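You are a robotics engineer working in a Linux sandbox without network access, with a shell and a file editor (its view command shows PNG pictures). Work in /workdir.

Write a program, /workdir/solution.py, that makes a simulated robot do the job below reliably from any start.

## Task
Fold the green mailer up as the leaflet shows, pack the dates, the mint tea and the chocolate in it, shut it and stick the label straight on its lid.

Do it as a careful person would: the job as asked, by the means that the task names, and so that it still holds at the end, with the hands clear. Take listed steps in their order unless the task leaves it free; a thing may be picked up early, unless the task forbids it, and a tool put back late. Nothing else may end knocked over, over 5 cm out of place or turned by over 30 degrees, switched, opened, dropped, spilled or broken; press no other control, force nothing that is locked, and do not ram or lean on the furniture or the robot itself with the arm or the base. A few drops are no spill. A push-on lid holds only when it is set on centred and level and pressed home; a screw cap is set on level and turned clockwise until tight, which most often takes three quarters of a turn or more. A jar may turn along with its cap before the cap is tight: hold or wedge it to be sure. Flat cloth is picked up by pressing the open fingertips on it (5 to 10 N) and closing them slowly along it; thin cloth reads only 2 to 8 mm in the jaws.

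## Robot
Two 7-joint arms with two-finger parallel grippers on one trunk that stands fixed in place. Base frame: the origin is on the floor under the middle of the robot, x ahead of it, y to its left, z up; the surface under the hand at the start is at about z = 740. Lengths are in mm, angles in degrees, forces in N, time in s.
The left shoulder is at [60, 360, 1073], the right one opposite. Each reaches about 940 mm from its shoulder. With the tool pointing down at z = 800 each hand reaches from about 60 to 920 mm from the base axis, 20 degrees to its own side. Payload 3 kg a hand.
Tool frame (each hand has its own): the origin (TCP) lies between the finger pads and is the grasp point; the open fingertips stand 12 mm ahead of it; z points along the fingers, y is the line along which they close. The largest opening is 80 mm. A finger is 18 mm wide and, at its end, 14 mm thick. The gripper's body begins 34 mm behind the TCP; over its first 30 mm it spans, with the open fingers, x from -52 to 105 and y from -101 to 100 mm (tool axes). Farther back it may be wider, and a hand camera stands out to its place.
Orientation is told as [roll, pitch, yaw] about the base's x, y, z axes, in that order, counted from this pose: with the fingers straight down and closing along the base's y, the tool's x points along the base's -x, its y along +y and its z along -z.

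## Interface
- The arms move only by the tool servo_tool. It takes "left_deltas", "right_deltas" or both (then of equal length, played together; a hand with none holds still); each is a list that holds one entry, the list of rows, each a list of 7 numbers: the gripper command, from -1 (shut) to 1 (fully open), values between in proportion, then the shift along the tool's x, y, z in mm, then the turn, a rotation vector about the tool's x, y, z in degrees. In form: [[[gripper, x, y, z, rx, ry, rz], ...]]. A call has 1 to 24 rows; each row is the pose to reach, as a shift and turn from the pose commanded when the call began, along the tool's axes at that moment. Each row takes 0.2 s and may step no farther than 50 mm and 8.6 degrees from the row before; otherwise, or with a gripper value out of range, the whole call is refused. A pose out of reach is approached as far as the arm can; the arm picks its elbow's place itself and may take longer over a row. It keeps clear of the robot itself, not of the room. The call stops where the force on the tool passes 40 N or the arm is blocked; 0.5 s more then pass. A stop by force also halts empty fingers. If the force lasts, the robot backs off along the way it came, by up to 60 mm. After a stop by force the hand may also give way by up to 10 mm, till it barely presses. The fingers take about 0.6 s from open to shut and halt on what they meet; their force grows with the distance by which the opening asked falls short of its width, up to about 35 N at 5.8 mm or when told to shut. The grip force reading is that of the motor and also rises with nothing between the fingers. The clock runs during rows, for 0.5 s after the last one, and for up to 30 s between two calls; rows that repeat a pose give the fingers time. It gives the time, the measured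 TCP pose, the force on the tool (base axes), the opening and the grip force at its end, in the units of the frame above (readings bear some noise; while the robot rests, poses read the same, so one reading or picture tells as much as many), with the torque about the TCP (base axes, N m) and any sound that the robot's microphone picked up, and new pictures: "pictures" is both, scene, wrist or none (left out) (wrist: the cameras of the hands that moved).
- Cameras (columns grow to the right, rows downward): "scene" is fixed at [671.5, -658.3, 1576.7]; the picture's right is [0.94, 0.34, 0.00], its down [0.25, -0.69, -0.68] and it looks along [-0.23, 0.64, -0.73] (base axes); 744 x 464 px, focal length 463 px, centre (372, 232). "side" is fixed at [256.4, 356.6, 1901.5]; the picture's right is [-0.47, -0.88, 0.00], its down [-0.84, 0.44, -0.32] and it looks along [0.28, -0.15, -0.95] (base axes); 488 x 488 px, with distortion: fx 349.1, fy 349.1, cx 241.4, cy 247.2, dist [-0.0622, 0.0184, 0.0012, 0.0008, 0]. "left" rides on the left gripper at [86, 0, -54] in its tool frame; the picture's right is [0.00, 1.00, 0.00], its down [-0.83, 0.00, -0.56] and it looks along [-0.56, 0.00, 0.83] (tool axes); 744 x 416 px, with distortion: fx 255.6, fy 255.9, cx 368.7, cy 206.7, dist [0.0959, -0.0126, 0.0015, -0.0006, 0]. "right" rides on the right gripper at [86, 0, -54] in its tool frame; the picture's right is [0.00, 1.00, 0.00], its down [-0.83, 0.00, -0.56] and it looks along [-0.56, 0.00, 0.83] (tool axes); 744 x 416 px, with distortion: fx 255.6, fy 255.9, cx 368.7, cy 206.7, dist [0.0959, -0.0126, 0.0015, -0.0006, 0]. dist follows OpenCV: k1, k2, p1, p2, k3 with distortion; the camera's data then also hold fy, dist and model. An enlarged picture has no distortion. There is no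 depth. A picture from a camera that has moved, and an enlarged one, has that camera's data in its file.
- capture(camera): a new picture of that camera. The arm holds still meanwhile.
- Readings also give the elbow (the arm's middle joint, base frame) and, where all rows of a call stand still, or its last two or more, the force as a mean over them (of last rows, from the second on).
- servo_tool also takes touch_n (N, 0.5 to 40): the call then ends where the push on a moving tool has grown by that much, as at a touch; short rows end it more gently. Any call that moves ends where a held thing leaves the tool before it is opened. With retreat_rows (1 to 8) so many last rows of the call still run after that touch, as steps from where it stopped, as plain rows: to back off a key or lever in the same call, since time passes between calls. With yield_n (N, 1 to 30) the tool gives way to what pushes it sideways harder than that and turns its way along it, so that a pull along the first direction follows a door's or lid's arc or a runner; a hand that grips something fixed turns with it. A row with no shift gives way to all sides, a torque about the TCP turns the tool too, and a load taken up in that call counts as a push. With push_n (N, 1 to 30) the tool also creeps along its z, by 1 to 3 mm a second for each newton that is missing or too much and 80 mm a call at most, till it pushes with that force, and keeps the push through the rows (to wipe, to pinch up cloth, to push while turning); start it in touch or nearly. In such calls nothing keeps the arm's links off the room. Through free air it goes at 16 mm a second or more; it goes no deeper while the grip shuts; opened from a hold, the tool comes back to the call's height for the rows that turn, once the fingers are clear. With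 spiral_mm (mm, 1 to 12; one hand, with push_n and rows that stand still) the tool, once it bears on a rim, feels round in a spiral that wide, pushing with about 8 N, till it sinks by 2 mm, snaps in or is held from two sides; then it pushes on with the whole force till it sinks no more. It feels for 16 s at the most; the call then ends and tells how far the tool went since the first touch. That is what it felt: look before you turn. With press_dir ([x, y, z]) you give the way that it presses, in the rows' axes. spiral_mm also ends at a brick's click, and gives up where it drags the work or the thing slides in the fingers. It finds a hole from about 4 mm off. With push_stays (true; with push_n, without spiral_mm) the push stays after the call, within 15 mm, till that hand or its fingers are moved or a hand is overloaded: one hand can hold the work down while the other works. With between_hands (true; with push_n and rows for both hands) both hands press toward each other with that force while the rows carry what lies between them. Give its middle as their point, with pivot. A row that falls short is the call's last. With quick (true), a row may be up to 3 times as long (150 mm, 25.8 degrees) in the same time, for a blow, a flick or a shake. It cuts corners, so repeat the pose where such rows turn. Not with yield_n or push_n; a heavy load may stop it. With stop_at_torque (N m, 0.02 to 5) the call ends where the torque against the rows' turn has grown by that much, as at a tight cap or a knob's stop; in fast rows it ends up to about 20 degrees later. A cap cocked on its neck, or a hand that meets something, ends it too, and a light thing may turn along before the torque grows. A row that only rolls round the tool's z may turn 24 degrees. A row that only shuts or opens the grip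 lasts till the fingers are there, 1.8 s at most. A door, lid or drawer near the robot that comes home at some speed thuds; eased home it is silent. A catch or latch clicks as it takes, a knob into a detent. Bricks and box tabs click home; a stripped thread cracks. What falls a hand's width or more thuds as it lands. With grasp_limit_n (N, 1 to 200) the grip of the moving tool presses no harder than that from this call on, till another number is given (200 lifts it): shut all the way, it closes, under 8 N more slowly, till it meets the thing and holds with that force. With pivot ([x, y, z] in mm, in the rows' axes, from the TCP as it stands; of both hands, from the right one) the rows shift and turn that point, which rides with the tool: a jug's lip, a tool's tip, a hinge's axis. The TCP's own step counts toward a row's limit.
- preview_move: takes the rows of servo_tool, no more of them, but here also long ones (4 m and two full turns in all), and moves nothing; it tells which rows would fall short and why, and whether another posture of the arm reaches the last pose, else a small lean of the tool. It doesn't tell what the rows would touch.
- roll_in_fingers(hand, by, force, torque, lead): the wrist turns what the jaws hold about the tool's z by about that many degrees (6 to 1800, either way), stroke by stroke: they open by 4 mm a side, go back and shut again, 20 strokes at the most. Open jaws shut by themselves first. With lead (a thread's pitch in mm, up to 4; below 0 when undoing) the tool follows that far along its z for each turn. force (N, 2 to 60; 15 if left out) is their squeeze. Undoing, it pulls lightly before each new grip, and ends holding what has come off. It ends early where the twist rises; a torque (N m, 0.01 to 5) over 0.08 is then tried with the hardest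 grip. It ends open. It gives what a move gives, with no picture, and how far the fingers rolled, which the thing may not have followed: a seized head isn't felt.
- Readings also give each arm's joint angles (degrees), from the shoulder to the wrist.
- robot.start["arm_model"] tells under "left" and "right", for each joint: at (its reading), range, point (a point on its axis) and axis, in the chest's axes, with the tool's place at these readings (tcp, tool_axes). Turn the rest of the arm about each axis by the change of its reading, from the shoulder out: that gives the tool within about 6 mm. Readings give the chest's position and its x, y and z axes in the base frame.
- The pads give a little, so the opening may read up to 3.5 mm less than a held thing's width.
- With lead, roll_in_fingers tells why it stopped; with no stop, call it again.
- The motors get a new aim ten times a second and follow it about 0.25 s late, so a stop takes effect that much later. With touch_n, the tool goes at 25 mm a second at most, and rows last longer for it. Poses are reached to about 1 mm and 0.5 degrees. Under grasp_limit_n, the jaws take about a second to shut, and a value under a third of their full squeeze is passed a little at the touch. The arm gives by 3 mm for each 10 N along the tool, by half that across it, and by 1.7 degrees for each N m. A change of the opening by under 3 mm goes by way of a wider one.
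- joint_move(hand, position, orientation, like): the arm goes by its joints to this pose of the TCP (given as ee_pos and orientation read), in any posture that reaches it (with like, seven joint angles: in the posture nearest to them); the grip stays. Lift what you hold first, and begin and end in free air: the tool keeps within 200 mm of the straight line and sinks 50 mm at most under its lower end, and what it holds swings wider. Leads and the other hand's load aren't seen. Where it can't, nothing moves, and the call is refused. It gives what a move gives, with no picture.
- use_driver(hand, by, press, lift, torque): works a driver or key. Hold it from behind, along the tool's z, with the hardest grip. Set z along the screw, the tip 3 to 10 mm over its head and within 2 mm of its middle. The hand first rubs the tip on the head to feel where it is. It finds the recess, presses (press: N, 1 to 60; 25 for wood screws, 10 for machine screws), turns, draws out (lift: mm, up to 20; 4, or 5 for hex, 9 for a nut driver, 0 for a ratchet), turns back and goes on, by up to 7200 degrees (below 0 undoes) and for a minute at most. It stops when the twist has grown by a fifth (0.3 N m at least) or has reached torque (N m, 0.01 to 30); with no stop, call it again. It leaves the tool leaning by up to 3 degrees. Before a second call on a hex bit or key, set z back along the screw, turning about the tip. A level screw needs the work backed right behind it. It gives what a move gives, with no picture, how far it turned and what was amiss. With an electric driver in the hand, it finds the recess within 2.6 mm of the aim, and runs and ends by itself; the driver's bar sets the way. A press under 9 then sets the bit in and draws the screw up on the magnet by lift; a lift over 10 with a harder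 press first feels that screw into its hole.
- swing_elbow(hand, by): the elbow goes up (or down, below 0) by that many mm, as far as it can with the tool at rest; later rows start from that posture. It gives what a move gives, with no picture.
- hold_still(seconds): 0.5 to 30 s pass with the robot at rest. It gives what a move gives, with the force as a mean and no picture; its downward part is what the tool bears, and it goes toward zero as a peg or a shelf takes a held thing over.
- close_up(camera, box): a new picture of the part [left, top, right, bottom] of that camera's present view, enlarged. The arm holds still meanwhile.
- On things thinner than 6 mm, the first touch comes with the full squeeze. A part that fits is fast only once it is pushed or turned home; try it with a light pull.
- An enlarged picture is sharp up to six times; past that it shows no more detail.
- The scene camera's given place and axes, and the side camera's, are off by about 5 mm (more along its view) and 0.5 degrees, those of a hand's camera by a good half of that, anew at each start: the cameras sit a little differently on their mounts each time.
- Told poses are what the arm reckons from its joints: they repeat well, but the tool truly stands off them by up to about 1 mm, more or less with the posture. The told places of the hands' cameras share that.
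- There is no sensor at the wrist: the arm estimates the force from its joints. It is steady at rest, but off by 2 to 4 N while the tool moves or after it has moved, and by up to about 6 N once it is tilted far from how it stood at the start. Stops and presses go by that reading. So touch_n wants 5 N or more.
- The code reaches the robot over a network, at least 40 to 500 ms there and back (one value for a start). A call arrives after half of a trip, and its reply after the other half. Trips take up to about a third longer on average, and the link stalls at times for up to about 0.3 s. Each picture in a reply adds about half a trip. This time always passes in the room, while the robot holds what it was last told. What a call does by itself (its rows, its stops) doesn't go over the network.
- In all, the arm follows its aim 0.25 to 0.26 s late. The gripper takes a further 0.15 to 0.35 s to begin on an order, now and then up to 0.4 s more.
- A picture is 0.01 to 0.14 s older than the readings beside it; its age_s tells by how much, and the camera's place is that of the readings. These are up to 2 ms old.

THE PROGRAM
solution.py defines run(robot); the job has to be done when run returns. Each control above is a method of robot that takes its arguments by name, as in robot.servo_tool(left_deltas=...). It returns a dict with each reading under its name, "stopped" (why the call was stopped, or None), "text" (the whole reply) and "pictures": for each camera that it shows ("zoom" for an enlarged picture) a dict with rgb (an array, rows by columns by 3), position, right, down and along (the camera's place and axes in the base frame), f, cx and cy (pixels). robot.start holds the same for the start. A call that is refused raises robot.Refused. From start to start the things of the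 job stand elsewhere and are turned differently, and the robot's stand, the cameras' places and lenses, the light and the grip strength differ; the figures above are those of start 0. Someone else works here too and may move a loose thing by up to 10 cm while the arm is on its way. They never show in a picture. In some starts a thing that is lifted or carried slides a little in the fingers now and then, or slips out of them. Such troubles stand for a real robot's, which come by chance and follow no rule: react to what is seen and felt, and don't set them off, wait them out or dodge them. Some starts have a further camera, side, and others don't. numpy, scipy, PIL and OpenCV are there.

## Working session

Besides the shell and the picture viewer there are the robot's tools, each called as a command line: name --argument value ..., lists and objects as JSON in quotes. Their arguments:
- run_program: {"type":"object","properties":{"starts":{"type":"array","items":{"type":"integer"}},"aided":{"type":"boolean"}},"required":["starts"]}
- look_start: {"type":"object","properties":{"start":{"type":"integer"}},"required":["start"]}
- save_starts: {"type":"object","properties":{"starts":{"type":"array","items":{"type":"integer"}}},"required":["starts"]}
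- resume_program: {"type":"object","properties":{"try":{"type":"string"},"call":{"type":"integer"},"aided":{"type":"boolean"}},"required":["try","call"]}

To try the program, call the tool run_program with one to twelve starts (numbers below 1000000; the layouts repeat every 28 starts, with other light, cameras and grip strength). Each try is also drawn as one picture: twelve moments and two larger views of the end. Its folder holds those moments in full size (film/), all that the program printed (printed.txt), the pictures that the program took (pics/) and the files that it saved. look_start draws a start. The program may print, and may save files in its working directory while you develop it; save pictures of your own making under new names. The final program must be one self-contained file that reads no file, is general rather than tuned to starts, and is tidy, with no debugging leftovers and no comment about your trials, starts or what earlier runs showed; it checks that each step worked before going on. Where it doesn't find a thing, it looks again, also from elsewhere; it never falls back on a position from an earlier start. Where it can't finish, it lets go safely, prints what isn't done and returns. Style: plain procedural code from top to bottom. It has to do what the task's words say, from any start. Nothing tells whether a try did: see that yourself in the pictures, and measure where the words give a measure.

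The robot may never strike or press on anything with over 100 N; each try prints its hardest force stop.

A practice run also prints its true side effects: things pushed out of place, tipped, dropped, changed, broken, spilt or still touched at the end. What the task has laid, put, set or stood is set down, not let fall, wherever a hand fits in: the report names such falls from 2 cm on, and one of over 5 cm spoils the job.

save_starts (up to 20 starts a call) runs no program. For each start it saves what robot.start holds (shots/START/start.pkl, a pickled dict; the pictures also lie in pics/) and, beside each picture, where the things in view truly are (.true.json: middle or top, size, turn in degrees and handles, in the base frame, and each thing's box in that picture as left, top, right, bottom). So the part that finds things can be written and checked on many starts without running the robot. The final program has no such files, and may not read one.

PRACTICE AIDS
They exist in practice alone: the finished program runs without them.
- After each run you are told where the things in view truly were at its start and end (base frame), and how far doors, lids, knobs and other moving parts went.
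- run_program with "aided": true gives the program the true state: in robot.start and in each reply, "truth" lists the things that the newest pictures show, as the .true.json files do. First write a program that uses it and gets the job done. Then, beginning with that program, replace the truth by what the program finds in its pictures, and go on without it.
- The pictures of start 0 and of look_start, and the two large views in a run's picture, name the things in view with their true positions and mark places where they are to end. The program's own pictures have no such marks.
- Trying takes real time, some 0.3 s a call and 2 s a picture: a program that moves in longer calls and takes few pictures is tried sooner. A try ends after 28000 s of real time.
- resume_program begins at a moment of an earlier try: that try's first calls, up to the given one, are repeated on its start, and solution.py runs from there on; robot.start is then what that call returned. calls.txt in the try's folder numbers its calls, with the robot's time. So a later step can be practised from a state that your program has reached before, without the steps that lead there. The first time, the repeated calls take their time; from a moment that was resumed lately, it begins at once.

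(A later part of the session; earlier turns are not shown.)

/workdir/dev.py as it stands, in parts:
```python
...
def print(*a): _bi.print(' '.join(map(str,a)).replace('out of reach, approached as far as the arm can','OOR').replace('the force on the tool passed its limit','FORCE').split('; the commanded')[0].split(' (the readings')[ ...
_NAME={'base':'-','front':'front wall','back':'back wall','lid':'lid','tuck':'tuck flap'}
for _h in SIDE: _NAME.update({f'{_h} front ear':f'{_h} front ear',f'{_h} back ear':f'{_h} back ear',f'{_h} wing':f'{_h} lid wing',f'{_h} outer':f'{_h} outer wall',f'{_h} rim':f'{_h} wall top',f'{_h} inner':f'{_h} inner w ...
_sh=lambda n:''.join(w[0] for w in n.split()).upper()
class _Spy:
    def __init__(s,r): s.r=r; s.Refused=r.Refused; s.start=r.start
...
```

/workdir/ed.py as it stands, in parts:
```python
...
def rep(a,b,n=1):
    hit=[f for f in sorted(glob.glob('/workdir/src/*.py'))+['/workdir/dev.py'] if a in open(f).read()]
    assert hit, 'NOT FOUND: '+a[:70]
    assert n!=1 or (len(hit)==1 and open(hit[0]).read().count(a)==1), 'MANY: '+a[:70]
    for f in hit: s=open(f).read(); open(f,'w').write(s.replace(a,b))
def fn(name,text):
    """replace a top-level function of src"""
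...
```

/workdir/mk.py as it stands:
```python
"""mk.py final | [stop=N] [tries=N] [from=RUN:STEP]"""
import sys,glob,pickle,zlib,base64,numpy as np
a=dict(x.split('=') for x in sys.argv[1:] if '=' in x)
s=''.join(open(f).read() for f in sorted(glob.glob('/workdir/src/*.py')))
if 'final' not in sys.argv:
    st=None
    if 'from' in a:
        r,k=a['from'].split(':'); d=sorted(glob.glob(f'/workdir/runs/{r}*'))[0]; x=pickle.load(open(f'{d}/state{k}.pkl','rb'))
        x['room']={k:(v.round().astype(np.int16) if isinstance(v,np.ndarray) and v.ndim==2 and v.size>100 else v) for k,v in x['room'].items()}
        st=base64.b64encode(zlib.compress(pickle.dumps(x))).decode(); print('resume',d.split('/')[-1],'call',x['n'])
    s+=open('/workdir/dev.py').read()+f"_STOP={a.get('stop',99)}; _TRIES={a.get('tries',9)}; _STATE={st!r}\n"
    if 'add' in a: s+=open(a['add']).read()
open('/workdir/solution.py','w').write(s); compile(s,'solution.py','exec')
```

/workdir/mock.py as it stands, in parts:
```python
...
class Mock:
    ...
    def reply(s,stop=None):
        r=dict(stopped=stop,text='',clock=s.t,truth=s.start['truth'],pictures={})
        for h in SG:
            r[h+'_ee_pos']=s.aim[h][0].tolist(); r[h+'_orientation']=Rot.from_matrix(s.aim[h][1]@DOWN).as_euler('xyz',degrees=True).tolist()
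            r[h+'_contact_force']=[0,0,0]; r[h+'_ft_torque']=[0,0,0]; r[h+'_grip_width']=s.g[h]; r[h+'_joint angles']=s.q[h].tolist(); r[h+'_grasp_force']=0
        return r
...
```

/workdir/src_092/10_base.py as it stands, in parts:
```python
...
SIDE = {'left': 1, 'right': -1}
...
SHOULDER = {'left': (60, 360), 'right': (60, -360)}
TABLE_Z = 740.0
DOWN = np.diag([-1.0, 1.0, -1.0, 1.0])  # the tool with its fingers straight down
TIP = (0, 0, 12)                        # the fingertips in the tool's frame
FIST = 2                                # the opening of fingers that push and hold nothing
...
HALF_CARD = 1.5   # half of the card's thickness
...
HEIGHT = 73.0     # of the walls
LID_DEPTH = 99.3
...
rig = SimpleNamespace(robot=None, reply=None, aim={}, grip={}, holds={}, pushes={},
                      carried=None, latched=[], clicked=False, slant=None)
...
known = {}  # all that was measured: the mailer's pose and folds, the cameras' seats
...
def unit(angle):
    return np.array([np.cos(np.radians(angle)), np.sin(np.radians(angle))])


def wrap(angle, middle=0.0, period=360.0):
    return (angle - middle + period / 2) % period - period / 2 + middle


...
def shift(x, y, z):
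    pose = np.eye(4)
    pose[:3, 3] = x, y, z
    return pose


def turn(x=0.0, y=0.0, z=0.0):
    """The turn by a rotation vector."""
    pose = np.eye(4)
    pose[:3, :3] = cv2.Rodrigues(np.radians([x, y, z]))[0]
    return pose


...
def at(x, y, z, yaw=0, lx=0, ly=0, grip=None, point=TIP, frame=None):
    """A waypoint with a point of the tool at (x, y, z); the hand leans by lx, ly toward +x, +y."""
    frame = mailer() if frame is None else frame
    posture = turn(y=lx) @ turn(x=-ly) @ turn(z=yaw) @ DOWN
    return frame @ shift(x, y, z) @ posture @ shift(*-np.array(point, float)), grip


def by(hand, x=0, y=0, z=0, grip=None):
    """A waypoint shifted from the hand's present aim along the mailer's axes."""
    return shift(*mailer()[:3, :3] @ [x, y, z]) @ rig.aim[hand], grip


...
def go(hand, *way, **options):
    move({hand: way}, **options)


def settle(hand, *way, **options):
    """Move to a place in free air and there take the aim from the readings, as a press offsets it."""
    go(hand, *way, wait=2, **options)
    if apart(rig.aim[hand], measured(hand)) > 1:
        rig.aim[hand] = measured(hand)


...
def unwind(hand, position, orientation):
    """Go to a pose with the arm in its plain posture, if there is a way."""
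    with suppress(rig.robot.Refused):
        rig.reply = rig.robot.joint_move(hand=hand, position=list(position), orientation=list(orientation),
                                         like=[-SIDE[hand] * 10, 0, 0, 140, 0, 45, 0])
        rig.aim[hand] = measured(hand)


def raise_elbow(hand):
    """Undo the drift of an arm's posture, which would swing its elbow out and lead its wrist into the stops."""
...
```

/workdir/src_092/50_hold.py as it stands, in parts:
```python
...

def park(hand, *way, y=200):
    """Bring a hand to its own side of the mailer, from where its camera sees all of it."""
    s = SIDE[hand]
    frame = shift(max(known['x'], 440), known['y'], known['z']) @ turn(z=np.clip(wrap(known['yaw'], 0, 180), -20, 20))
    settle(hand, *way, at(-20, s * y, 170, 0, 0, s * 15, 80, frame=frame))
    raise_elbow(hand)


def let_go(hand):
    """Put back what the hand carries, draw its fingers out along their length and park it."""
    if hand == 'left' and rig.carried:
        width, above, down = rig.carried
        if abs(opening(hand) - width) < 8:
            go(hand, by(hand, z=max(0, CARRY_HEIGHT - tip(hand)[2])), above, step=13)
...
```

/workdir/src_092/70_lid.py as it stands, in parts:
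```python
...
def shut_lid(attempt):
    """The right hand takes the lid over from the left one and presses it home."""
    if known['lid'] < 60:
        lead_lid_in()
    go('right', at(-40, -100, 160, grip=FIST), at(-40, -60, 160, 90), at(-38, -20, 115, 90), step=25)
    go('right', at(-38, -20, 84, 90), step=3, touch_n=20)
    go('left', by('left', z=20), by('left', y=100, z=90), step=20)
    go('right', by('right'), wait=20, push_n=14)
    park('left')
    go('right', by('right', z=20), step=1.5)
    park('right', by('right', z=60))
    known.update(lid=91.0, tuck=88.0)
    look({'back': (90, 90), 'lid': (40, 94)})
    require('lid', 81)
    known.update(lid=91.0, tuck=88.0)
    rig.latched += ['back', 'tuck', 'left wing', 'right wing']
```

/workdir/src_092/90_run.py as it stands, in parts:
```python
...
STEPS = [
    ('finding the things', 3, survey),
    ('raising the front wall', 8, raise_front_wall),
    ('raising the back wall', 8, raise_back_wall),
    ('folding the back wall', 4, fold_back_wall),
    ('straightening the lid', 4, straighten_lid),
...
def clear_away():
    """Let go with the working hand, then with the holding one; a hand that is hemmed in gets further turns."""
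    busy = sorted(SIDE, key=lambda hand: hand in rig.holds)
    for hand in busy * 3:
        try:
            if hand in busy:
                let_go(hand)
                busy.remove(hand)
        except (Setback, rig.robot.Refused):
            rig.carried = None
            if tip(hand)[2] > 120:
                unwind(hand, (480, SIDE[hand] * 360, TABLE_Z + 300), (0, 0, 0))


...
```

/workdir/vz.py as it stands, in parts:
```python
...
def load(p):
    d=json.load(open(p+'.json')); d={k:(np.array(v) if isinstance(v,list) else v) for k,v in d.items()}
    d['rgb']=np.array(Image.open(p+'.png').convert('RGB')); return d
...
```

```bash
cd /workdir && cat > x/joints.py <<'E'
import sys,json,glob
d=sorted(glob.glob(f'/workdir/runs/{sys.argv[1]}*'))[0]; h=sys.argv[4] if len(sys.argv)>4 else 'left'
for l in open(d+'/trace.jsonl'):
    t=json.loads(l)
    if int(sys.argv[2])<=t['n']<=int(sys.argv[3]):
        r=lambda v:[round(x) for x in v]
        print(t['n'],t['where'][-2:],r(t[h+'_ee_pos']),r(t[h+'_orientation']),r(t[h+'_joint angles']),r(t[h+'_elbow']))
E
python3 x/joints.py 092_start543990 418 460; python3 - <<'E'
import pickle,glob
s=pickle.load(open(glob.glob('/workdir/shots/*/start.pkl')[0],'rb'))
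for j in s['arm_model']['left']['joints'] if 'joints' in s['arm_model']['left'] else s['arm_model']['left'].items(): print(j)
E
```

```text
418 ['shut_lid:1481', 'lead_lid_in:1466'] [491, 161, 835] [-176, 90, -76] [10, 34, -9, 138, 104, 94, 9] [304, 332, 1288]
419 ['shut_lid:1481', 'lead_lid_in:1466'] [492, 158, 815] [174, 90, -85] [9, 38, -9, 136, 104, 94, 7] [317, 330, 1273]
420 ['shut_lid:1481', 'lead_lid_in:1467'] [414, 89, 893] [90, 15, -169] [9, 18, 4, 154, 114, 86, 82] [232, 327, 1349]
421 ['shut_lid:1481', 'lead_lid_in:1467'] [399, 86, 891] [90, 15, -169] [9, 17, 5, 156, 115, 86, 80] [229, 326, 1350]
422 ['shut_lid:1481', 'lead_lid_in:1468'] [398, 80, 919] [90, 15, -169] [10, 11, 6, 158, 116, 84, 84] [198, 328, 1367]
425 ['shut_lid:1481', 'lead_lid_in:1471'] [359, 73, 876] [90, 85, -169] [16, 19, 2, 160, 119, 89, 6] [232, 309, 1346]
426 ['shut_lid:1481', 'lead_lid_in:1471'] [346, 71, 837] [-90, 72, 11] [17, 28, 1, 158, 120, 92, -23] [270, 293, 1314]
427 ['shut_lid:1481', 'lead_lid_in:1473'] [331, 66, 837] [0, 82, 101] [18, 21, 5, 161, 125, 82, -3] [238, 294, 1339]
428 ['shut_lid:1481', 'lead_lid_in:1475'] [331, 66, 837] [-1, 82, 100] [18, 21, 5, 161, 124, 82, -3] [238, 294, 1339]
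429 ['shut_lid:1482'] [331, 66, 837] [-1, 82, 100] [18, 21, 5, 161, 124, 82, -3] [238, 294, 1339]
430 ['shut_lid:1482'] [331, 66, 837] [-1, 82, 100] [18, 21, 5, 161, 124, 82, -3] [238, 294, 1339]
431 ['shut_lid:1483'] [331, 66, 837] [0, 82, 101] [18, 21, 5, 161, 124, 82, -3] [238, 294, 1339]
432 ['shut_lid:1484'] [311, 165, 926] [0, 82, 101] [-98, 98, 76, 160, 129, -20, -56] [96, 678, 1006]
433 ['shut_lid:1485'] [311, 165, 926] [0, 82, 101] [-98, 98, 76, 160, 129, -20, -56] [96, 678, 1006]
434 ['mind_left_elbow:175', 'swing_elbow_up:168'] [311, 165, 926] [0, 82, 101] [-95, 93, 70, 156, 151, -17, -82] [110, 680, 1030]
435 ['shut_lid:1486', 'park:783'] [331, 172, 925] [-40, 53, 55] [-87, 69, 88, 156, 149, -12, -82] [157, 651, 1184]
436 ['mind_left_elbow:175', 'swing_elbow_up:168'] [331, 173, 925] [-40, 53, 55] [-87, 69, 88, 156, 149, -13, -82] [156, 652, 1184]
437 ['shut_lid:1486', 'park:783'] [350, 181, 923] [-37, 25, 41] [-80, 51, 101, 153, 140, -18, -79] [181, 579, 1284]
438 ['mind_left_elbow:175', 'swing_elbow_up:168'] [350, 181, 923] [-37, 25, 41] [-80, 50, 99, 152, 145, -17, -86] [180, 574, 1288]
439 ['shut_lid:1486', 'park:783'] [370, 190, 922] [-24, 5, 23] [-66, 38, 98, 144, 140, -30, -95] [210, 498, 1328]
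440 ['mind_left_elbow:175', 'swing_elbow_up:168'] [370, 190, 922] [-24, 5, 23] [-67, 28, 92, 142, 163, -26, -120] [193, 461, 1354]
441 ['shut_lid:1486', 'park:783'] [380, 194, 921] [-15, 0, 11] [-55, 25, 85, 137, 156, -33, -121] [207, 425, 1357]
442 ['raise_elbow:270', 'swing_elbow_up:168'] [380, 194, 921] [-15, 0, 11] [-53, 21, 82, 136, 162, -32, -128] [201, 413, 1363]
443 ['shut_lid:1487'] [380, 194, 921] [-15, 0, 11] [-53, 22, 82, 136, 162, -32, -128] [201, 413, 1363]
444 ['shut_lid:1488', 'park:783'] [380, 194, 921] [-15, 0, 11] [-53, 22, 82, 136, 162, -32, -128] [201, 413, 1363]
450 ['stick_label:1554'] [388, 180, 922] [-15, -4, -8] [-47, 23, 77, 133, 163, -33, -148] [214, 408, 1357]
452 ['clear_away:1636', 'let_go:797'] [388, 180, 922] [-15, -4, -7] [-47, 23, 77, 134, 163, -33, -148] [214, 408, 1357]
453 ['clear_away:1636', 'let_go:802'] [388, 180, 922] [-15, -4, -7] [-47, 23, 77, 134, 163, -33, -148] [214, 408, 1357]
454 ['let_go:803', 'park:783'] [379, 193, 922] [-15, 0, 11] [-53, 20, 81, 136, 165, -32, -131] [199, 409, 1365]
455 ['let_go:803', 'park:783'] [379, 193, 922] [-15, 0, 11] [-53, 20, 81, 136, 165, -32, -131] [199, 410, 1364]
456 ['raise_elbow:270', 'swing_elbow_up:168'] [379, 193, 922] [-15, 0, 11] [-53, 20, 81, 136, 165, -32, -131] [199, 410, 1364]
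457 ['clear_away:1636', 'let_go:797'] [379, 193, 922] [-15, 0, 11] [-53, 20, 81, 136, 165, -32, -131] [199, 410, 1364]
458 ['clear_away:1636', 'let_go:802'] [379, 193, 922] [-15, 0, 11] [-53, 20, 81, 136, 165, -32, -131] [199, 410, 1364]
459 ['let_go:803', 'park:783'] [379, 193, 922] [-15, 0, 11] [-53, 20, 81, 136, 165, -32, -131] [199, 410, 1364]
('at', [-4.58, -19.52, 0.48, 148.96, 0.19, 50.55, -4.26])
('range', [[-164.0, 164.0], [-99.0, 99.0], [-164.0, 164.0], [6.0, 174.0], [-164.0, 164.0], [-33.0, 179.0], [-209.0, 119.0]])
('point', [[60.0, 360.0, 0.0], [60.0, 360.0, 0.0], [-45.2, 351.6, 297.8], [32.3, 357.1, 325.4], [380.3, 382.7, 145.2], [380.3, 382.7, 145.2], [468.1, 389.3, 38.2]])
('axis', [[0.0, 0.0, -1.0], [-0.0798, 0.9968, 0.0], [0.333, 0.0267, -0.9425], [-0.072, 0.9974, 0.0028], [-0.7701, -0.0574, 0.6353], [-0.0741, 0.9973, 0.0002], [-0.0001, -0.0002, 1.0]])
('slides', [False, False, False, False, False, False, False])
('tcp', [468.1, 389.3, -61.8])
('tool_axes', [[-1.0, 0.0001, -0.0001], [0.0001, 1.0, 0.0002], [0.0001, 0.0002, -1.0]])
```

```bash
cd /workdir && python3 - <<'E'
import json,glob,numpy as np
for d in sorted(glob.glob('runs/09[012]_*')):
    T=[json.loads(l) for l in open(d+'/trace.jsonl')]
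    a=[t for t in T if t['step']==21 and any('lead_lid_in' in w for w in t['where'])]
    if not a: continue
    b=[t for t in T if t['step']==21][-1]
    r=lambda v:[round(x) for x in v]
    print(d[5:],r(a[-1]['left_ee_pos'][:2]),r(a[-1]['left_joint angles']),r(a[-1]['left_elbow']),'|',r(b['left_joint angles']), max(round(t['left_elbow'][1]) for t in T if t['step']==21))
E
```

```text
090_start192325 [432, 106] [3, 28, 6, 143, 97, 78, 9] [278, 339, 1315] | [3, -9, 13, 155, 31, 34, -10] 374
090_start226096 [414, 83] [20, 26, -6, 145, 104, 82, 8] [265, 295, 1319] | [17, -11, 4, 157, 29, 31, -4] 370
090_start429739 [436, 22] [22, 29, 0, 139, 110, 77, 12] [269, 276, 1309] | [22, -4, 5, 150, 28, 30, 2] 337
090_start541780 [389, 89] [8, 24, 6, 151, 107, 78, 4] [261, 324, 1328] | [2, -16, 20, 162, 37, 32, -6] 366
090_start556662 [456, 42] [19, 30, 0, 136, 105, 78, 13] [278, 287, 1305] | [21, -2, 2, 148, 27, 32, -1] 341
090_start618693 [438, 104] [-2, 29, 11, 142, 94, 76, 10] [283, 352, 1312] | [-1, -7, 17, 153, 31, 34, -11] 389
090_start707167 [452, 148] [-30, 34, 31, 138, 76, 67, 15] [286, 439, 1295] | [5, -5, 4, 150, 26, 37, -18] 472
090_start734496 [436, 102] [2, 28, 7, 142, 97, 77, 9] [279, 340, 1315] | [3, -8, 14, 154, 31, 34, -10] 375
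090_start884090 [411, 192] [-28, 29, 23, 144, 72, 74, 12] [269, 436, 1312] | [-25, -12, 29, 155, 32, 41, -29] 474
090_start938697 [468, 35] [8, 32, 10, 134, 101, 73, 14] [291, 312, 1299] | [12, 0, 11, 145, 26, 33, -1] 353
090_start952156 [451, -29] [-3, 36, 32, 133, 112, 59, 6] [306, 331, 1286] | [-4, 0, 36, 146, 27, 28, 13] 373
091_start209267 [436, 24] [19, 29, 2, 138, 108, 77, 11] [273, 283, 1308] | [20, -4, 7, 150, 29, 30, 1] 339
091_start352088 [449, -30] [24, 31, 5, 135, 120, 72, 11] [269, 259, 1303] | [25, 0, 7, 146, 27, 28, 14] 321
091_start372314 [457, 103] [-6, 30, 15, 139, 93, 74, 12] [289, 362, 1306] | [-4, -5, 19, 150, 29, 35, -10] 396
091_start400774 [441, 104] [-7, 29, 16, 141, 94, 73, 10] [284, 364, 1311] | [-6, -8, 22, 153, 32, 35, -11] 398
091_start503141 [398, 33] [28, 26, -6, 145, 111, 81, 9] [253, 266, 1319] | [24, -9, 4, 156, 29, 29, 1] 361
091_start524951 [427, 135] [7, 27, -2, 144, 92, 83, 9] [276, 336, 1317] | [7, -10, 4, 156, 28, 35, -14] 377
091_start735991 [437, 104] [7, 28, 3, 142, 97, 79, 10] [278, 330, 1315] | [7, -8, 9, 154, 29, 34, -10] 370
091_start794109 [453, 77] [15, 31, -3, 136, 95, 82, 14] [285, 302, 1303] | [19, -2, -1, 147, 26, 35, -10] 352
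091_start863607 [437, 53] [12, 27, 6, 143, 111, 76, 9] [271, 305, 1316] | [10, -8, 14, 154, 31, 30, 2] 353
091_start896566 [346, 68] [19, 22, 2, 158, 119, 82, 0] [242, 295, 1336] | [7, -18, 20, 164, 39, 30, 1] 362
091_start910088 [493, 103] [-16, 35, 25, 133, 89, 68, 15] [302, 395, 1290] | [-12, 1, 26, 144, 26, 35, -8] 427
092_start103844 [496, 103] [-5, 33, 14, 132, 91, 74, 16] [301, 363, 1294] | [0, 1, 14, 143, 26, 35, -9] 394
092_start135847 [495, 128] [-30, 38, 35, 134, 81, 62, 16] [298, 444, 1280] | [-28, 0, 39, 144, 26, 36, -11] 473
092_start170061 [459, 118] [6, 29, 1, 138, 93, 81, 12] [285, 334, 1308] | [9, -4, 4, 150, 27, 35, -11] 373
092_start199206 [494, 23] [9, 34, 10, 129, 102, 72, 16] [299, 308, 1289] | [15, 4, 8, 139, 25, 34, 1] 350
092_start229343 [438, 24] [19, 29, 3, 138, 108, 77, 11] [273, 283, 1308] | [19, -4, 7, 150, 28, 30, 2] 339
092_start347577 [421, 22] [-7, 32, 29, 142, 110, 65, 4] [290, 348, 1305] | [18, -8, 10, 155, 31, 28, 6] 393
092_start348495 [414, 134] [13, 26, -7, 146, 96, 84, 8] [270, 322, 1320] | [11, -12, 2, 159, 28, 34, -11] 378
092_start358706 [463, 154] [-22, 35, 24, 133, 70, 74, 18] [297, 422, 1290] | [-18, -1, 26, 144, 24, 40, -24] 446
092_start543990 [331, 66] [18, 21, 5, 161, 124, 82, -3] [238, 294, 1339] | [-53, 22, 82, 136, 162, -32, -128] 680
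092_start677027 [437, 93] [11, 28, 0, 142, 99, 80, 10] [276, 318, 1314] | [11, -7, 6, 153, 29, 33, -8] 363
092_start828606 [513, 159] [-10, 37, 11, 123, 72, 81, 21] [314, 388, 1276] | [-3, 7, 9, 134, 20, 43, -22] 415
092_start921212 [490, 40] [-20, 40, 37, 132, 98, 57, 10] [314, 398, 1274] | [-19, 1, 41, 144, 25, 31, 5] 433
```

```bash
cd /workdir && python3 - <<'E'
import json,glob,numpy as np
for h in('left','right'):
  v=[]
  for d in sorted(glob.glob('runs/09[012]_*')):
    T=[json.loads(l) for l in open(d+'/trace.jsonl')]
    for t,u in zip(T,T[1:]):
        if t['where'] and t['where'][-1].startswith('park') and not (u['where'] and (u['where'][-1].startswith('park') or 'mind' in str(u['where']))):
            v.append((t[h+'_joint angles'],d,t['n']))
  J=np.array([x[0] for x in v]); print(h,len(J)); print(np.percentile(J,[0,1,5,50,95,99,100],axis=0).round())
  for j,d,n in v:
    if abs(j[4])>70: print(d,n,np.round(j))
E
cat dev.py | tail -40
```

```text
left 1211
[[-104.  -55.  -90.   84.  -61.  -33. -131.]
 [ -31.  -21.  -14.   99.  -39.    2. -108.]
 [ -14.  -14.   -0.  117.  -32.    6.  -93.]
 [   5.   -0.   14.  149.   26.   32.  -10.]
 [  24.   35.   32.  160.   36.   46.   29.]
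 [  37.   45.   45.  167.   44.   63.   40.]
 [ 108.   54.  111.  174.  165.   74.   63.]]
runs/092_start543990 441 [ -55.   25.   85.  137.  156.  -33. -121.]
runs/092_start543990 444 [ -53.   22.   82.  136.  162.  -32. -128.]
runs/092_start543990 455 [ -53.   20.   81.  136.  165.  -32. -131.]
runs/092_start543990 459 [ -53.   20.   81.  136.  165.  -32. -131.]
runs/092_start543990 471 [ -52.   20.   80.  136.  165.  -32. -131.]
runs/092_start543990 475 [ -52.   20.   80.  136.  165.  -32. -131.]
runs/092_start543990 487 [ -53.   20.   80.  136.  165.  -31. -131.]
runs/092_start543990 491 [ -53.   20.   80.  136.  165.  -31. -131.]
runs/092_start543990 503 [ -53.   20.   81.  137.  165.  -32. -130.]
right 1211
[[-130.  -27. -104.   72.  -50.    5.  -63.]
 [ -19.  -16.  -17.  102.  -29.   11.  -55.]
 [  -7.  -12.   -7.  125.  -23.   15.  -39.]
 [  14.    0.    9.  149.   28.   31.   -1.]
 [  35.   29.   28.  158.   96.   69.   22.]
 [  43.   47.   46.  162.  110.   75.   29.]
 [ 139.   60.  142.  174.  123.   78.   52.]]
runs/090_start192325 328 [ 10.  27.   6. 137.  98.  64.  17.]
runs/090_start192325 339 [ 10.  27.   7. 137.  98.  64.  17.]
runs/090_start192325 349 [ 10.  27.   7. 137.  98.  64.  17.]
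runs/090_start192325 405 [  9.  27.   7. 137.  98.  64.  17.]
runs/090_start192325 444 [ 10.  27.   6. 137.  99.  64.  17.]
runs/090_start226096 298 [ 15.  25.  -1. 141.  97.  69.  15.]
runs/090_start226096 309 [ 15.  25.  -1. 141.  97.  69.  15.]
runs/090_start226096 321 [ 15.  25.  -1. 140.  97.  69.  15.]
runs/090_start226096 385 [ 14.  25.  -0. 140.  97.  69.  15.]
runs/090_start429739 314 [ 11.  26.  -6. 139.  90.  73.  16.]
runs/090_start429739 325 [ 10.  26.  -6. 139.  90.  73.  16.]
runs/090_start429739 335 [ 10.  26.  -6. 139.  90.  73.  16.]
runs/090_start429739 363 [ 10.  26.  -5. 139.  90.  73.  16.]
runs/090_start429739 414 [ 12.  25.  -7. 139.  91.  73.  16.]
runs/090_start429739 452 [ 13.  25.  -8. 140.  91.  74.  16.]
runs/090_start541780 317 [  8.  25.   7. 140.  93.  66.  16.]
runs/090_start541780 329 [  8.  25.   7. 140.  93.  66.  16.]
runs/090_start541780 339 [  8.  25.   7. 140.  93.  66.  16.]
runs/090_start541780 402 [  8.  25.   7. 140.  93.  66.  16.]
runs/090_start556662 356 [  5.  27.   2. 136.  91.  69.  18.]
runs/090_start556662 367 [  5.  27.   2. 136.  91.  69.  18.]
runs/090_start556662 377 [  5.  27.   2. 136.  91.  69.  18.]
runs/090_start556662 442 [  5.  27.   3. 136.  91.  69.  18.]
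runs/090_start618693 282 [  6.  27.  10. 136.  97.  63.  17.]
runs/090_start618693 293 [  6.  27.  10. 136.  97.  63.  17.]
runs/090_start618693 303 [  6.  27.  10. 136.  97.  63.  17.]
runs/090_start618693 366 [  6.  27.  10. 136.  97.  63.  17.]
runs/090_start707167 323 [ 14.  27.   9. 136. 110.  60.  15.]
runs/090_start707167 334 [ 14.  27.   9. 136. 110.  60.  15.]
runs/090_start707167 344 [ 14.  27.   9. 136. 110.  60.  15.]
runs/090_start707167 407 [ 13.  27.   9. 136. 110.  60.  15.]
runs/090_start734496 344 [ -2.  28.  18. 137.  96.  60.  16.]
runs/090_start734496 355 [ -2.  28.  18. 137.  96.  60.  16.]
runs/090_start734496 365 [ -2.  28.  18. 137.  96.  60.  16.]
runs/090_start734496 419 [ -2.  28.  18. 137.  96.  60.  16.]
runs/090_start734496 458 [ -0.  28.  16. 137.  97.  61.  16.]
runs/090_start884090 326 [ 28.  26.   4. 139. 120.  61.  14.]
runs/090_start884090 337 [ 28.  26.   4. 139. 120.  61.  13.]
runs/090_start884090 349 [ 28.  26.   4. 139. 120.  61.  14.]
runs/090_start884090 367 [ 27.  26.   4. 139. 120.  61.  14.]
runs/090_start884090 446 [ 28.  25.   4. 140. 123.  61.  13.]
runs/090_start938697 306 [  4.  28.   2. 135.  90.  69.  18.]
runs/090_start938697 317 [  4.  28.   2. 135.  90.  69.  18.]
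runs/090_start938697 327 [  4.  28.   2. 135.  90.  69.  19.]
runs/090_start938697 392 [  3.  28.   3. 135.  90.  69.  19.]
runs/090_start952156 324 [ -2.  29.  -1. 132.  76.  75.  20.]
runs/090_start952156 337 [ -2.  29.  -1. 132.  76.  75.  20.]
runs/090_start952156 349 [ -2.  29.  -1. 132.  76.  75.  20.]
runs/090_start952156 414 [ -2.  29.  -1. 132.  76.  75.  20.]
runs/091_start209267 297 [  9.  25.  -4. 140.  90.  72.  16.]
runs/091_start209267 308 [  9.  25.  -4. 140.  90.  72.  16.]
runs/091_start209267 318 [  9.  25.  -4. 140.  90.  72.  16.]
runs/091_start209267 347 [  9.  25.  -4. 140.  90.  72.  16.]
runs/091_start209267 407 [  8.  25.  -4. 140.  91.  71.  16.]
runs/091_start352088 308 [ -2.  29.  -1. 132.  77.  75.  20.]
runs/091_start352088 321 [ -2.  29.  -1. 132.  77.  75.  20.]
runs/091_start352088 333 [ -2.  29.  -1. 132.  77.  75.  20.]
runs/091_start352088 401 [ -2.  29.  -1. 132.  77.  75.  20.]
runs/091_start372314 339 [  4.  28.  12. 134.  96.  62.  18.]
runs/091_start372314 350 [  4.  29.  12. 134.  96.  62.  18.]
runs/091_start372314 360 [  4.  29.  12. 134.  96.  62.  18.]
runs/091_start372314 424 [  4.  29.  12. 134.  96.  62.  19.]
runs/091_start400774 345 [ 12.  27.   4. 136.  99.  66.  17.]
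runs/091_start400774 356 [ 12.  27.   4. 136.  99.  66.  17.]
runs/091_start400774 366 [ 12.  27.   4. 136.  99.  66.  17.]
runs/091_start400774 431 [ 12.  27.   4. 136.  99.  66.  17.]
runs/091_start503141 298 [ 22.  23. -14. 146.  95.  75.  13.]
runs/091_start503141 309 [ 21.  23. -14. 146.  95.  75.  13.]
runs/091_start503141 321 [ 21.  23. -14. 146.  95.  75.  13.]
runs/091_start503141 385 [ 20.  23. -13. 146.  95.  75.  13.]
runs/091_start524951 297 [ 25.  26.  -4. 137. 105.  68.  17.]
runs/091_start524951 308 [ 25.  27.  -4. 137. 105.  67.  17.]
runs/091_start524951 318 [ 25.  27.  -4. 137. 105.  67.  17.]
runs/091_start524951 384 [ 25.  27.  -4. 137. 105.  67.  17.]
runs/091_start735991 300 [  0.  28.  16. 136.  96.  60.  17.]
runs/091_start735991 311 [ -0.  28.  16. 136.  96.  60.  16.]
runs/091_start735991 323 [ -0.  28.  16. 136.  96.  60.  16.]
runs/091_start735991 381 [ -0.  28.  16. 136.  96.  60.  16.]
runs/091_start735991 421 [  2.  27.  14. 137.  98.  61.  16.]
runs/091_start794109 321 [  3.  25.  10. 141. 101.  63.  14.]
runs/091_start794109 332 [  3.  25.  10. 140. 102.  63.  14.]
runs/091_start794109 344 [  3.  25.  10. 141. 102.  63.  14.]
runs/091_start794109 409 [  3.  25.  10. 140. 101.  63.  14.]
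runs/091_start863607 343 [ 15.  28.  -7. 133.  88.  73.  19.]
runs/091_start863607 356 [ 15.  29.  -7. 133.  88.  73.  19.]
runs/091_start863607 366 [ 15.  28.  -6. 133.  88.  73.  19.]
runs/091_start863607 435 [ 14.  29.  -6. 133.  88.  73.  19.]
runs/091_start896566 299 [  8.  23.   6. 144.  88.  68.  14.]
runs/091_start896566 310 [  8.  23.   6. 143.  88.  68.  14.]
runs/091_start896566 322 [  8.  23.   6. 143.  88.  68.  14.]
runs/091_start896566 385 [  7.  23.   6. 143.  88.  68.  14.]
runs/091_start910088 336 [-10.  34.  25. 127.  88.  56.  22.]
runs/091_start910088 347 [-10.  34.  25. 127.  88.  56.  22.]
runs/091_start910088 357 [-10.  34.  25. 127.  88.  56.  22.]
runs/091_start910088 421 [-10.  34.  25. 127.  88.  56.  22.]
runs/092_start103844 339 [ -7.  33.  22. 127.  90.  56.  22.]
runs/092_start103844 350 [ -7.  34.  22. 127.  90.  56.  22.]
runs/092_start103844 360 [ -7.  34.  22. 127.  90.  56.  22.]
runs/092_start103844 426 [ -7.  34.  22. 127.  90.  56.  22.]
runs/092_start135847 320 [ -4.  35.  22. 125.  90.  56.  23.]
runs/092_start135847 331 [ -4.  35.  22. 125.  91.  55.  23.]
runs/092_start135847 341 [ -4.  35.  22. 125.  90.  56.  23.]
runs/092_start135847 396 [ -4.  35.  22. 125.  90.  56.  23.]
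runs/092_start135847 438 [ -3.  34.  21. 126.  93.  56.  22.]
runs/092_start170061 351 [ -2.  30.  20. 133.  95.  58.  19.]
runs/092_start170061 362 [ -2.  30.  19. 133.  95.  58.  19.]
runs/092_start170061 374 [ -2.  30.  19. 132.  95.  58.  19.]
runs/092_start170061 437 [ -2.  30.  20. 132.  95.  58.  19.]
runs/092_start199206 300 [-11.  31.  16. 129.  82.  64.  22.]
runs/092_start199206 311 [-11.  31.  16. 129.  82.  64.  22.]
runs/092_start199206 321 [-11.  32.  16. 129.  82.  64.  22.]
runs/092_start199206 388 [-11.  32.  16. 129.  82.  64.  22.]
runs/092_start229343 302 [  2.  25.   3. 139.  88.  69.  16.]
runs/092_start229343 313 [  2.  25.   3. 139.  89.  69.  16.]
runs/092_start229343 323 [  2.  25.   3. 139.  88.  69.  16.]
runs/092_start229343 395 [  2.  25.   3. 139.  88.  69.  16.]
runs/092_start347577 298 [  9.  26.  -4. 137.  84.  73.  18.]
runs/092_start347577 309 [  9.  26.  -4. 137.  84.  73.  17.]
runs/092_start347577 319 [  8.  26.  -4. 137.  84.  73.  18.]
runs/092_start347577 382 [  8.  26.  -4. 137.  84.  73.  18.]
runs/092_start348495 367 [ 10.  26.  11. 138. 103.  62.  15.]
runs/092_start348495 380 [ 10.  26.  11. 138. 103.  62.  15.]
runs/092_start348495 390 [ 10.  26.  11. 138. 103.  62.  15.]
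runs/092_start348495 456 [ 10.  26.  11. 138. 103.  62.  15.]
runs/092_start358706 373 [ 24.  26.   1. 138. 118.  62.  14.]
runs/092_start358706 384 [ 24.  26.   1. 138. 118.  62.  14.]
runs/092_start358706 394 [ 24.  26.   1. 138. 118.  62.  15.]
runs/092_start358706 412 [ 24.  26.   1. 138. 118.  62.  15.]
runs/092_start358706 489 [ 24.  25.   0. 140. 121.  62.  14.]
runs/092_start543990 314 [ -7.  24.  19. 144.  83.  64.  14.]
runs/092_start543990 326 [ -7.  24.  19. 144.  83.  64.  14.]
runs/092_start543990 336 [ -7.  24.  19. 144.  83.  64.  14.]
runs/092_start543990 403 [ -6.  24.  19. 144.  83.  64.  14.]
runs/092_start677027 299 [ 27.  26. -12. 138. 101.  72.  18.]
runs/092_start677027 310 [ 27.  27. -12. 138. 101.  72.  18.]
runs/092_start677027 322 [ 26.  26. -11. 138. 102.  72.  18.]
runs/092_start677027 385 [ 26.  26. -11. 138. 101.  72.  18.]
runs/092_start828606 347 [-21.  41.  46. 130. 110.  38.   7.]
runs/092_start828606 358 [-21.  41.  46. 130. 110.  38.   7.]
runs/092_start828606 368 [-21.  41.  46. 130. 110.  38.   7.]
runs/092_start828606 431 [-21.  41.  45. 130. 110.  38.   7.]
runs/092_start921212 300 [-10.  34.  16. 125.  78.  64.  25.]
runs/092_start921212 311 [-10.  34.  16. 125.  78.  64.  25.]
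runs/092_start921212 321 [-10.  34.  16. 125.  78.  64.  25.]
runs/092_start921212 384 [-10.  34.  16. 125.  78.  64.  25.]
        _pk.dump(('look',_D.nv-1,dict(before=before,after=dict(known),doubts=doubts,kw=k,latched=list(rig.latched),truth=dict(_D.fresh),step=_D.step)),_D.V); _D.V.flush()
        _cmp('q'+'>'.join(map(str,_D.q)),doubts or ())
_fit_label=fit_label
def fit_label(views,frame,spread):
    _pk.dump(('label',_D.nv-1,dict(ids=[v.id for v in views],frame=frame,spread=spread,known=dict(known))),_D.V)
    r=_fit_label(views,frame,spread); t=_D.fresh.get('label')
    print(f'  label v{_D.nv-1}',np.round(r[0],1).tolist(),t and ('err',np.round(out_of(r[1],(LABEL_PINCH,0,0))-t['centre'],1).tolist(),round(yaw_of(r[1])-t['yaw']-90,1))); return r
_find_good=find_good
def find_good(views,name,*a):
    r=_find_good(views,name,*a); t=_D.fresh.get(name) or _D.T.get(name)
    if r is None: print(f'  {name} v{_D.nv-1} NONE',t and t['centre'])
    elif t:
        e=np.r_[r[:3,3]+[0,0,8]-t['centre'],wrap(yaw_of(r)-t['yaw'],0,180)]
        if abs(e).max()>2.5: print(f'  {name} v{_D.nv-1} err',e.round(1).tolist())
    return r
_perform=perform
def perform(what,tries,step,*a):
    _pk.dump(dict(n=_D.n,step=_D.step,known=known,room=vars(room),rig={k:v for k,v in vars(rig).items() if k not in('robot','reply')}),open(f'state{_D.step}.pkl','wb'))
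    print(f'#{_D.step} [{_D.n}] t={rig.reply["clock"]:.0f} {what}')
    r=_perform(what,min(tries,_TRIES),step,*a); _D.step+=1; _truth(); return r
_D.last={}; _D.sc=[]
def _truth():
    if not _D.T: return
    rig.robot.capture(camera='scene'); o=[]; _D.sc.append(_D.n); _js.dump(_D.sc,open('scenes.json','w'))
    for n,k in _NAME.items():
        t=_D.T.get('green mailer '+k)
        if t and abs(t['now']-_D.last.get(n,0))>2.5: _D.last[n]=t['now']; o.append(f'{_sh(n)}={t["now"]:.0f}')
    if o: print('  T',*o)
_clear=clear_away
def clear_away(): _truth(); _clear()
_run=run; _PATCH=lambda:None
def run(robot):
    if _STATE and robot.start['clock']>5:
        s=_pk.loads(_zl.decompress(_b64.b64decode(_STATE))); known.update(s['known']); vars(room).update(s['room']); vars(rig).update(s['rig']); _D.n=s['n']; _D.step=s['step']; _PATCH()
        rig.robot,rig.reply=_Spy(robot),robot.start
        for st in STEPS[_D.step:_STOP]:
            if not perform(*st): print('GAVE UP'); break
    else:
        STEPS[:]=STEPS[:_STOP]; _run(_Spy(robot))
    print('END t=',rig.reply['clock'])
```

```bash
cd /workdir && cat x/plans.py; cat model.py | head -50; cat ed.py
```

```text
exec(open('/workdir/ld.py').read())
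import re
ns={'np':np,'grid':grid}; t=open('/workdir/src_091/40_room.py').read(); exec(t[:t.index('def cells')],ns); OLD=ns['STAGES']
by_layout={int(d.split('start')[1])%28:d for d in sorted(glob.glob('/workdir/runs/0[789]*')) if glob.glob(d+'/state14.pkl') and d.split('/')[-1]>'077'}
for lay,d in sorted(by_layout.items()):
    o=[]
    for stage,k in (('wing',2),('left',7),('right',10)):
        s=pickle.load(open(f'{d}/state{k}.pkl','rb')); known.update(s['known']); vars(room).update(s['room']); r=[]
        for S in (OLD,STAGES):
            b=[]
            for y in range(-25,26,5):
                c=((SPOTS[...,0]-470)/60)**2+((SPOTS[...,1]-30)/150)**2+(y/12)**2; ob=obstruction(y); cr=crowding(SPOTS,y,*S[stage]); i=(c+ob+cr).argmin()
                b.append((round((c+ob+cr).flat[i],1),*SPOTS.reshape(-1,3)[i][:2].astype(int),y,round(ob.flat[i]+cr.flat[i],1)))
            r.append(min(b))
        if r[1][0]-r[0][0]>.3 or r[1][4]>1: o.append(stage+' '+' > '.join(','.join(map(str,x)) for x in r))
    if o: print(lay,*o,sep=' | ')
print(len(by_layout),sorted(set(range(28))-set(by_layout)))
import numpy as np, cv2
from scipy.spatial.transform import Rotation as Rot
from scipy.spatial import ConvexHull, cKDTree
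def rot(a,d): return Rot.from_euler(a,d,degrees=True).as_matrix()
def H(R=np.eye(3),p=(0,0,0)):
    T=np.eye(4); T[:3,:3]=R; T[:3,3]=p; return T
DH=[(0,333,0),(0,0,-90),(0,316,90),(82.5,0,90),(-82.5,384,-90),(0,0,90),(88,0,90)]
PRE=[H(rot('x',al))@H(p=(a,0,d)) for a,d,al in DH]
SG={'right':np.array([1,1,1,-1,1,-1,1.]),'left':np.array([-1,1,-1,-1,-1,-1,-1.])}
OFF=np.array([0,0,0,0,0,180,0.])
RANGE=np.array([[-164,164],[-99,99],[-164,164],[6,174],[-164,164],[-33,179],[-209,119.]])
TOOL=H(rot('z',180),(0,0,207))
def fk(h,r):
    q=np.radians(SG[h]*r+OFF); T=H(p=(60,360 if h=='left' else -360,740)); out=[]
    for A,a in zip(PRE,q):
        c,s=np.cos(a),np.sin(a)
        T=T@A@np.array([[c,-s,0,0],[s,c,0,0],[0,0,1,0],[0,0,0,1]]); out.append(T)
    out.append(T@TOOL); return out
REST=np.array([0,0,0,130,0,50,0.])
def ik(h,r,p,R,it=25):
    r=np.array(r,float)
    for k in range(it):
        F=fk(h,r); T=F[-1]
        e=np.r_[(p-T[:3,3])/300,Rot.from_matrix(R@T[:3,:3].T).as_rotvec()]
        if k>1 and np.abs(e).max()<3e-4: break
        J=np.array([np.r_[np.cross(f[:3,2],T[:3,3]-f[:3,3])/300,f[:3,2]]*s for f,s in zip(F,SG[h])]).T
        Ji=J.T@np.linalg.inv(J@J.T+1e-3*np.eye(6))
        d=np.degrees(Ji@e)
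        if k==0: d+=0.03*(np.eye(7)-Ji@J)@(REST-r)
        r=np.clip(r+np.clip(d,-15,15),RANGE[:,0],RANGE[:,1])
    return r,np.linalg.norm(e[:3])*300,np.degrees(np.linalg.norm(e[3:]))
def boxp(x,y,z): return np.array([[a,b,c] for a in x for b in y for c in z],float)
def cyl(c,ax,r,l0,l1,n=14):
    a=np.arange(n)*2*np.pi/n; i=[k for k in range(3) if k!=ax]; o=[]
    for l in (l0,l1):
        P=np.zeros((n,3)); P[:,i[0]]=r*np.cos(a); P[:,i[1]]=r*np.sin(a); P[:,ax]=l; o.append(P+c)
    return np.vstack(o)
class Cv:
    def __init__(s,V,step=8):
        h=ConvexHull(V); s.V=np.asarray(V,float); s.F=h.simplices; s.N=h.equations[:,:3]; s.E=np.unique(h.equations.round(5),axis=0); pts=[]
        for f in s.F:
            A,B,C=s.V[f]; n=int(max(np.linalg.norm(A-B),np.linalg.norm(A-C),np.linalg.norm(B-C))/step*1.5)+1
            i,j=np.meshgrid(np.arange(n+1),np.arange(n+1)); m=i+j<=n
            pts.append(A+np.outer(i[m]/n,B-A)+np.outer(j[m]/n,C-A))
        P=np.vstack(pts); _,k=np.unique((P/step*1.3).round(),axis=0,return_index=True); s.P=np.vstack([P[k],s.V[h.vertices]])
        s.c=(s.V.max(0)+s.V.min(0))/2; s.r=np.linalg.norm(s.V-s.c,axis=1).max()
def dist(a,Ta,b,Tb,far=60):
    T=np.linalg.inv(Tb)@Ta
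    d=np.linalg.norm(T[:3,:3]@a.c+T[:3,3]-b.c)-a.r-b.r
    if d>far: return d
import glob
def rep(a,b,n=1):
    hit=[f for f in sorted(glob.glob('/workdir/src/*.py'))+['/workdir/dev.py'] if a in open(f).read()]
    assert hit, 'NOT FOUND: '+a[:70]
    assert n!=1 or (len(hit)==1 and open(hit[0]).read().count(a)==1), 'MANY: '+a[:70]
    for f in hit: s=open(f).read(); open(f,'w').write(s.replace(a,b))
def fn(name,text):
    """replace a top-level function of src"""
    import re
    for f in sorted(glob.glob('/workdir/src/*.py')):
        s=open(f).read(); m=re.search(r'^def '+name+r'\(.*?(?=^\n\n\S|\Z)',s,re.S|re.M)
        if m:
            new=text.strip('\n')+'\n' if text.strip() else ''
            open(f,'w').write((s[:m.start()]+new+s[m.end():]+('\n' if m.end()==len(s) else '')).replace('\n\n\n\n\n','\n\n\n').replace('\n\n\n\n','\n\n\n')); return
    raise Exception('no '+name)
```

```bash
cd /workdir && python3 - <<'E'
exec(open('ed.py').read())
fn('park','''
def park(hand, *way, y=200):
    """Bring a hand to its own side of the mailer, from where its camera sees all of it."""
    s = SIDE[hand]
    frame = shift(max(known['x'], 440), known['y'], known['z']) @ turn(z=np.clip(wrap(known['yaw'], 0, 180), -20, 20))
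    place = at(-20, s * y, 170, 0, 0, s * 15, 80, frame=frame)
    settle(hand, *way, place)
    if abs(rig.reply[hand + '_joint angles'][4]) > 110:  # the wrist has flipped over
        settle(hand, by(hand, z=130))
        unwind(hand, *HOME[hand])
        settle(hand, place)
    raise_elbow(hand)
''')
rep("unwind(hand, (480, SIDE[hand] * 360, TABLE_Z + 300), (0, 0, 0))","unwind(hand, *HOME[hand])")
rep("TABLE_Z = 740.0\n","TABLE_Z = 740.0\nHOME = {hand: ((480, s * 300, TABLE_Z + 300), (0, 0, 0)) for hand, s in SIDE.items()}\n")
rep("by('left', y=100, z=90), step=20)","by('left', x=70, y=100, z=90), step=20)")
E
cat > x/t_flip.py <<'E'
def _flip(attempt):
    def hinge(angle):
        return np.array([np.interp(angle, (20, 80), (60, 50)), HEIGHT + HALF_CARD])
    def peg(angle, y=72, above=0):
        x, z = hinge(angle) + 78 * unit(angle) + np.interp(angle, (10, 30, 80, 105), (13, 17, 17, 11)) * unit(angle - 90)
        return at(x, y, z + above, 90, lx=np.interp(angle, (25, 100), (0, 75)), ly=90, grip=FIST)
    def roof(angle, below_ridge, roll, lean=90):
        x, z = hinge(angle) + (LID_DEPTH - below_ridge) * unit(angle) + HALF_CARD * unit(angle - 90)
        return at(x, 66, z, 90, lx=roll, ly=lean, grip=54, point=(-8.8, -27, 12))
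    def show(w): print(w,np.round(rig.reply['left_joint angles']),np.round(rig.reply['left_elbow']))
    for (x,y,yaw),dx in (((381,-2,11),70),((365,0,15),70),((381,-2,11),0)):
        known.update(x=x,y=y,yaw=yaw)
        park('right',y=280); park('left')
        go('left', at(20, 160, 200, grip=FIST), peg(10, 140, 100), peg(10, 125,30), step=25)
        go('left', *[peg(angle) for angle in range(30, 111, 10)], step=10)
        go('left', *[roof(*place) for place in ((105,20,75),(108, 20, 50), (111, 22, 29), (116, 30, 17), (122, 38, 7), (128, 46, -3),(133, 50, -7), (140, 51, -12), (147, 52, -16), (153, 52, -18))], step=3, swing=5)
        go('left', roof(158, 46, -14, 88), roof(164, 40, -6, 85), roof(170, 38, 0, 82), step=2); show('roof')
        go('left', by('left', z=20), by('left', x=dx, y=100, z=90), step=20); show('out')
        park('left'); show('park')
        settle('left', at(70, 80, 170, -135, lx=18, ly=18, grip=80)); show('label')
STEPS[1:]=[('flip',1,_flip)]
E
python3 mk.py add=x/t_flip.py
```

```text
(no output)
```

run_program --starts '[543990]' --aided true

```text
start 543990: the program ran to its end; ended at 164 s after 65 calls; force stops 0; side effects: none; picture: runs/093_start543990/film.png
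truly, at the start (base frame, mm): green mailer middle [390.0, 9.0, 741.0], turned -77.0 degrees; dates middle [599.0, 434.0, 757.0], turned -7.0 degrees; green mailer inside top [394.0, 10.0, 743.0], turned -77.0 degrees; mint tea middle [589.0, 349.0, 757.0], turned -7.0 degrees; chocolate middle [579.0, 265.0, 757.0], turned -7.0 degrees; label middle [490.0, -306.0, 815.0], turned -82.0 degrees; green mailer right lid wing middle [586.0, -68.0, 741.0], turned to 0.0 degrees (shut 90.0, open 0.0); green mailer right back ear middle [502.0, -91.0, 741.0], turned to 0.0 degrees (shut 90.0, open 0.0); label feeder middle [538.0, -299.0, 777.0], turned -82.0 degrees; green mailer lid middle [560.0, 48.0, 741.0], turned to -0.0 degrees (shut 90.0, open 0.0); green mailer right wall top middle [430.0, -166.0, 741.0], turned to 0.0 degrees (shut 90.0, open 0.0); green mailer right outer wall middle [422.0, -127.0, 741.0], turned to -0.0 degrees (shut 90.0, open 0.0); green mailer right inner wall middle [439.0, -204.0, 741.0], turned to 0.0 degrees (shut 90.0, open 0.0); green mailer tuck flap middle [641.0, 67.0, 741.0], turned to -0.0 degrees (shut 90.0, open 0.0); green mailer back wall middle [476.0, 29.0, 741.0], turned to -0.0 degrees (shut 90.0, open 0.0); green mailer left inner wall middle [342.0, 222.0, 741.0], turned to 0.0 degrees (shut 90.0, open 0.0)
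truly, at the end (base frame, mm): green mailer middle [390.0, 9.0, 741.0], turned -77.0 degrees; dates middle [599.0, 434.0, 757.0], turned -7.0 degrees; green mailer inside top [394.0, 10.0, 743.0], turned -77.0 degrees; mint tea middle [589.0, 349.0, 757.0], turned -7.0 degrees; chocolate middle [579.0, 265.0, 757.0], turned -7.0 degrees; label middle [490.0, -306.0, 815.0], turned -82.0 degrees; green mailer right inner wall middle [439.0, -204.0, 741.0], turned to 0.0 degrees (shut 90.0, open 0.0); green mailer left wall top middle [350.0, 185.0, 741.0], turned to 0.0 degrees (shut 90.0, open 0.0); green mailer left inner wall middle [342.0, 222.0, 741.0], turned to 0.0 degrees (shut 90.0, open 0.0); green mailer right wall top middle [430.0, -166.0, 741.0], turned to 0.0 degrees (shut 90.0, open 0.0); green mailer left outer wall middle [359.0, 146.0, 741.0], turned to -0.0 degrees (shut 90.0, open 0.0); label feeder middle [538.0, -299.0, 777.0], turned -82.0 degrees; green mailer left back ear middle [447.0, 148.0, 741.0], turned to 0.0 degrees (shut 90.0, open 0.0); green mailer right outer wall middle [422.0, -127.0, 741.0], turned to -0.0 degrees (shut 90.0, open 0.0); green mailer right back ear middle [502.0, -91.0, 741.0], turned to 0.0 degrees (shut 90.0, open 0.0); green mailer left front ear middle [279.0, 110.0, 741.0], turned to -0.0 degrees (shut 90.0, open 0.0)
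truly, parts that move: green mailer right lid wing turns from 90 (shut) to 0 (open) degrees: 0 at the start, 0 to 0 on the way, 0 at the end; green mailer right back ear turns from 90 (shut) to 0 (open) degrees: 0 at the start, 0 to 0 on the way, 0 at the end; green mailer lid turns from 90 (shut) to 0 (open) degrees: -0 at the start, -0 to -0 on the way, -0 at the end; green mailer right wall top turns from 90 (shut) to 0 (open) degrees: 0 at the start, 0 to 0 on the way, 0 at the end; green mailer right outer wall turns from 90 (shut) to 0 (open) degrees: -0 at the start, -0 to -0 on the way, -0 at the end; green mailer right inner wall turns from 90 (shut) to 0 (open) degrees: 0 at the start, 0 to 0 on the way, 0 at the end; green mailer tuck flap turns from 90 (shut) to 0 (open) degrees: -0 at the start, -0 to -0 on the way, -0 at the end; green mailer back wall turns from 90 (shut) to 0 (open) degrees: -0 at the start, -0 to -0 on the way, -0 at the end
```

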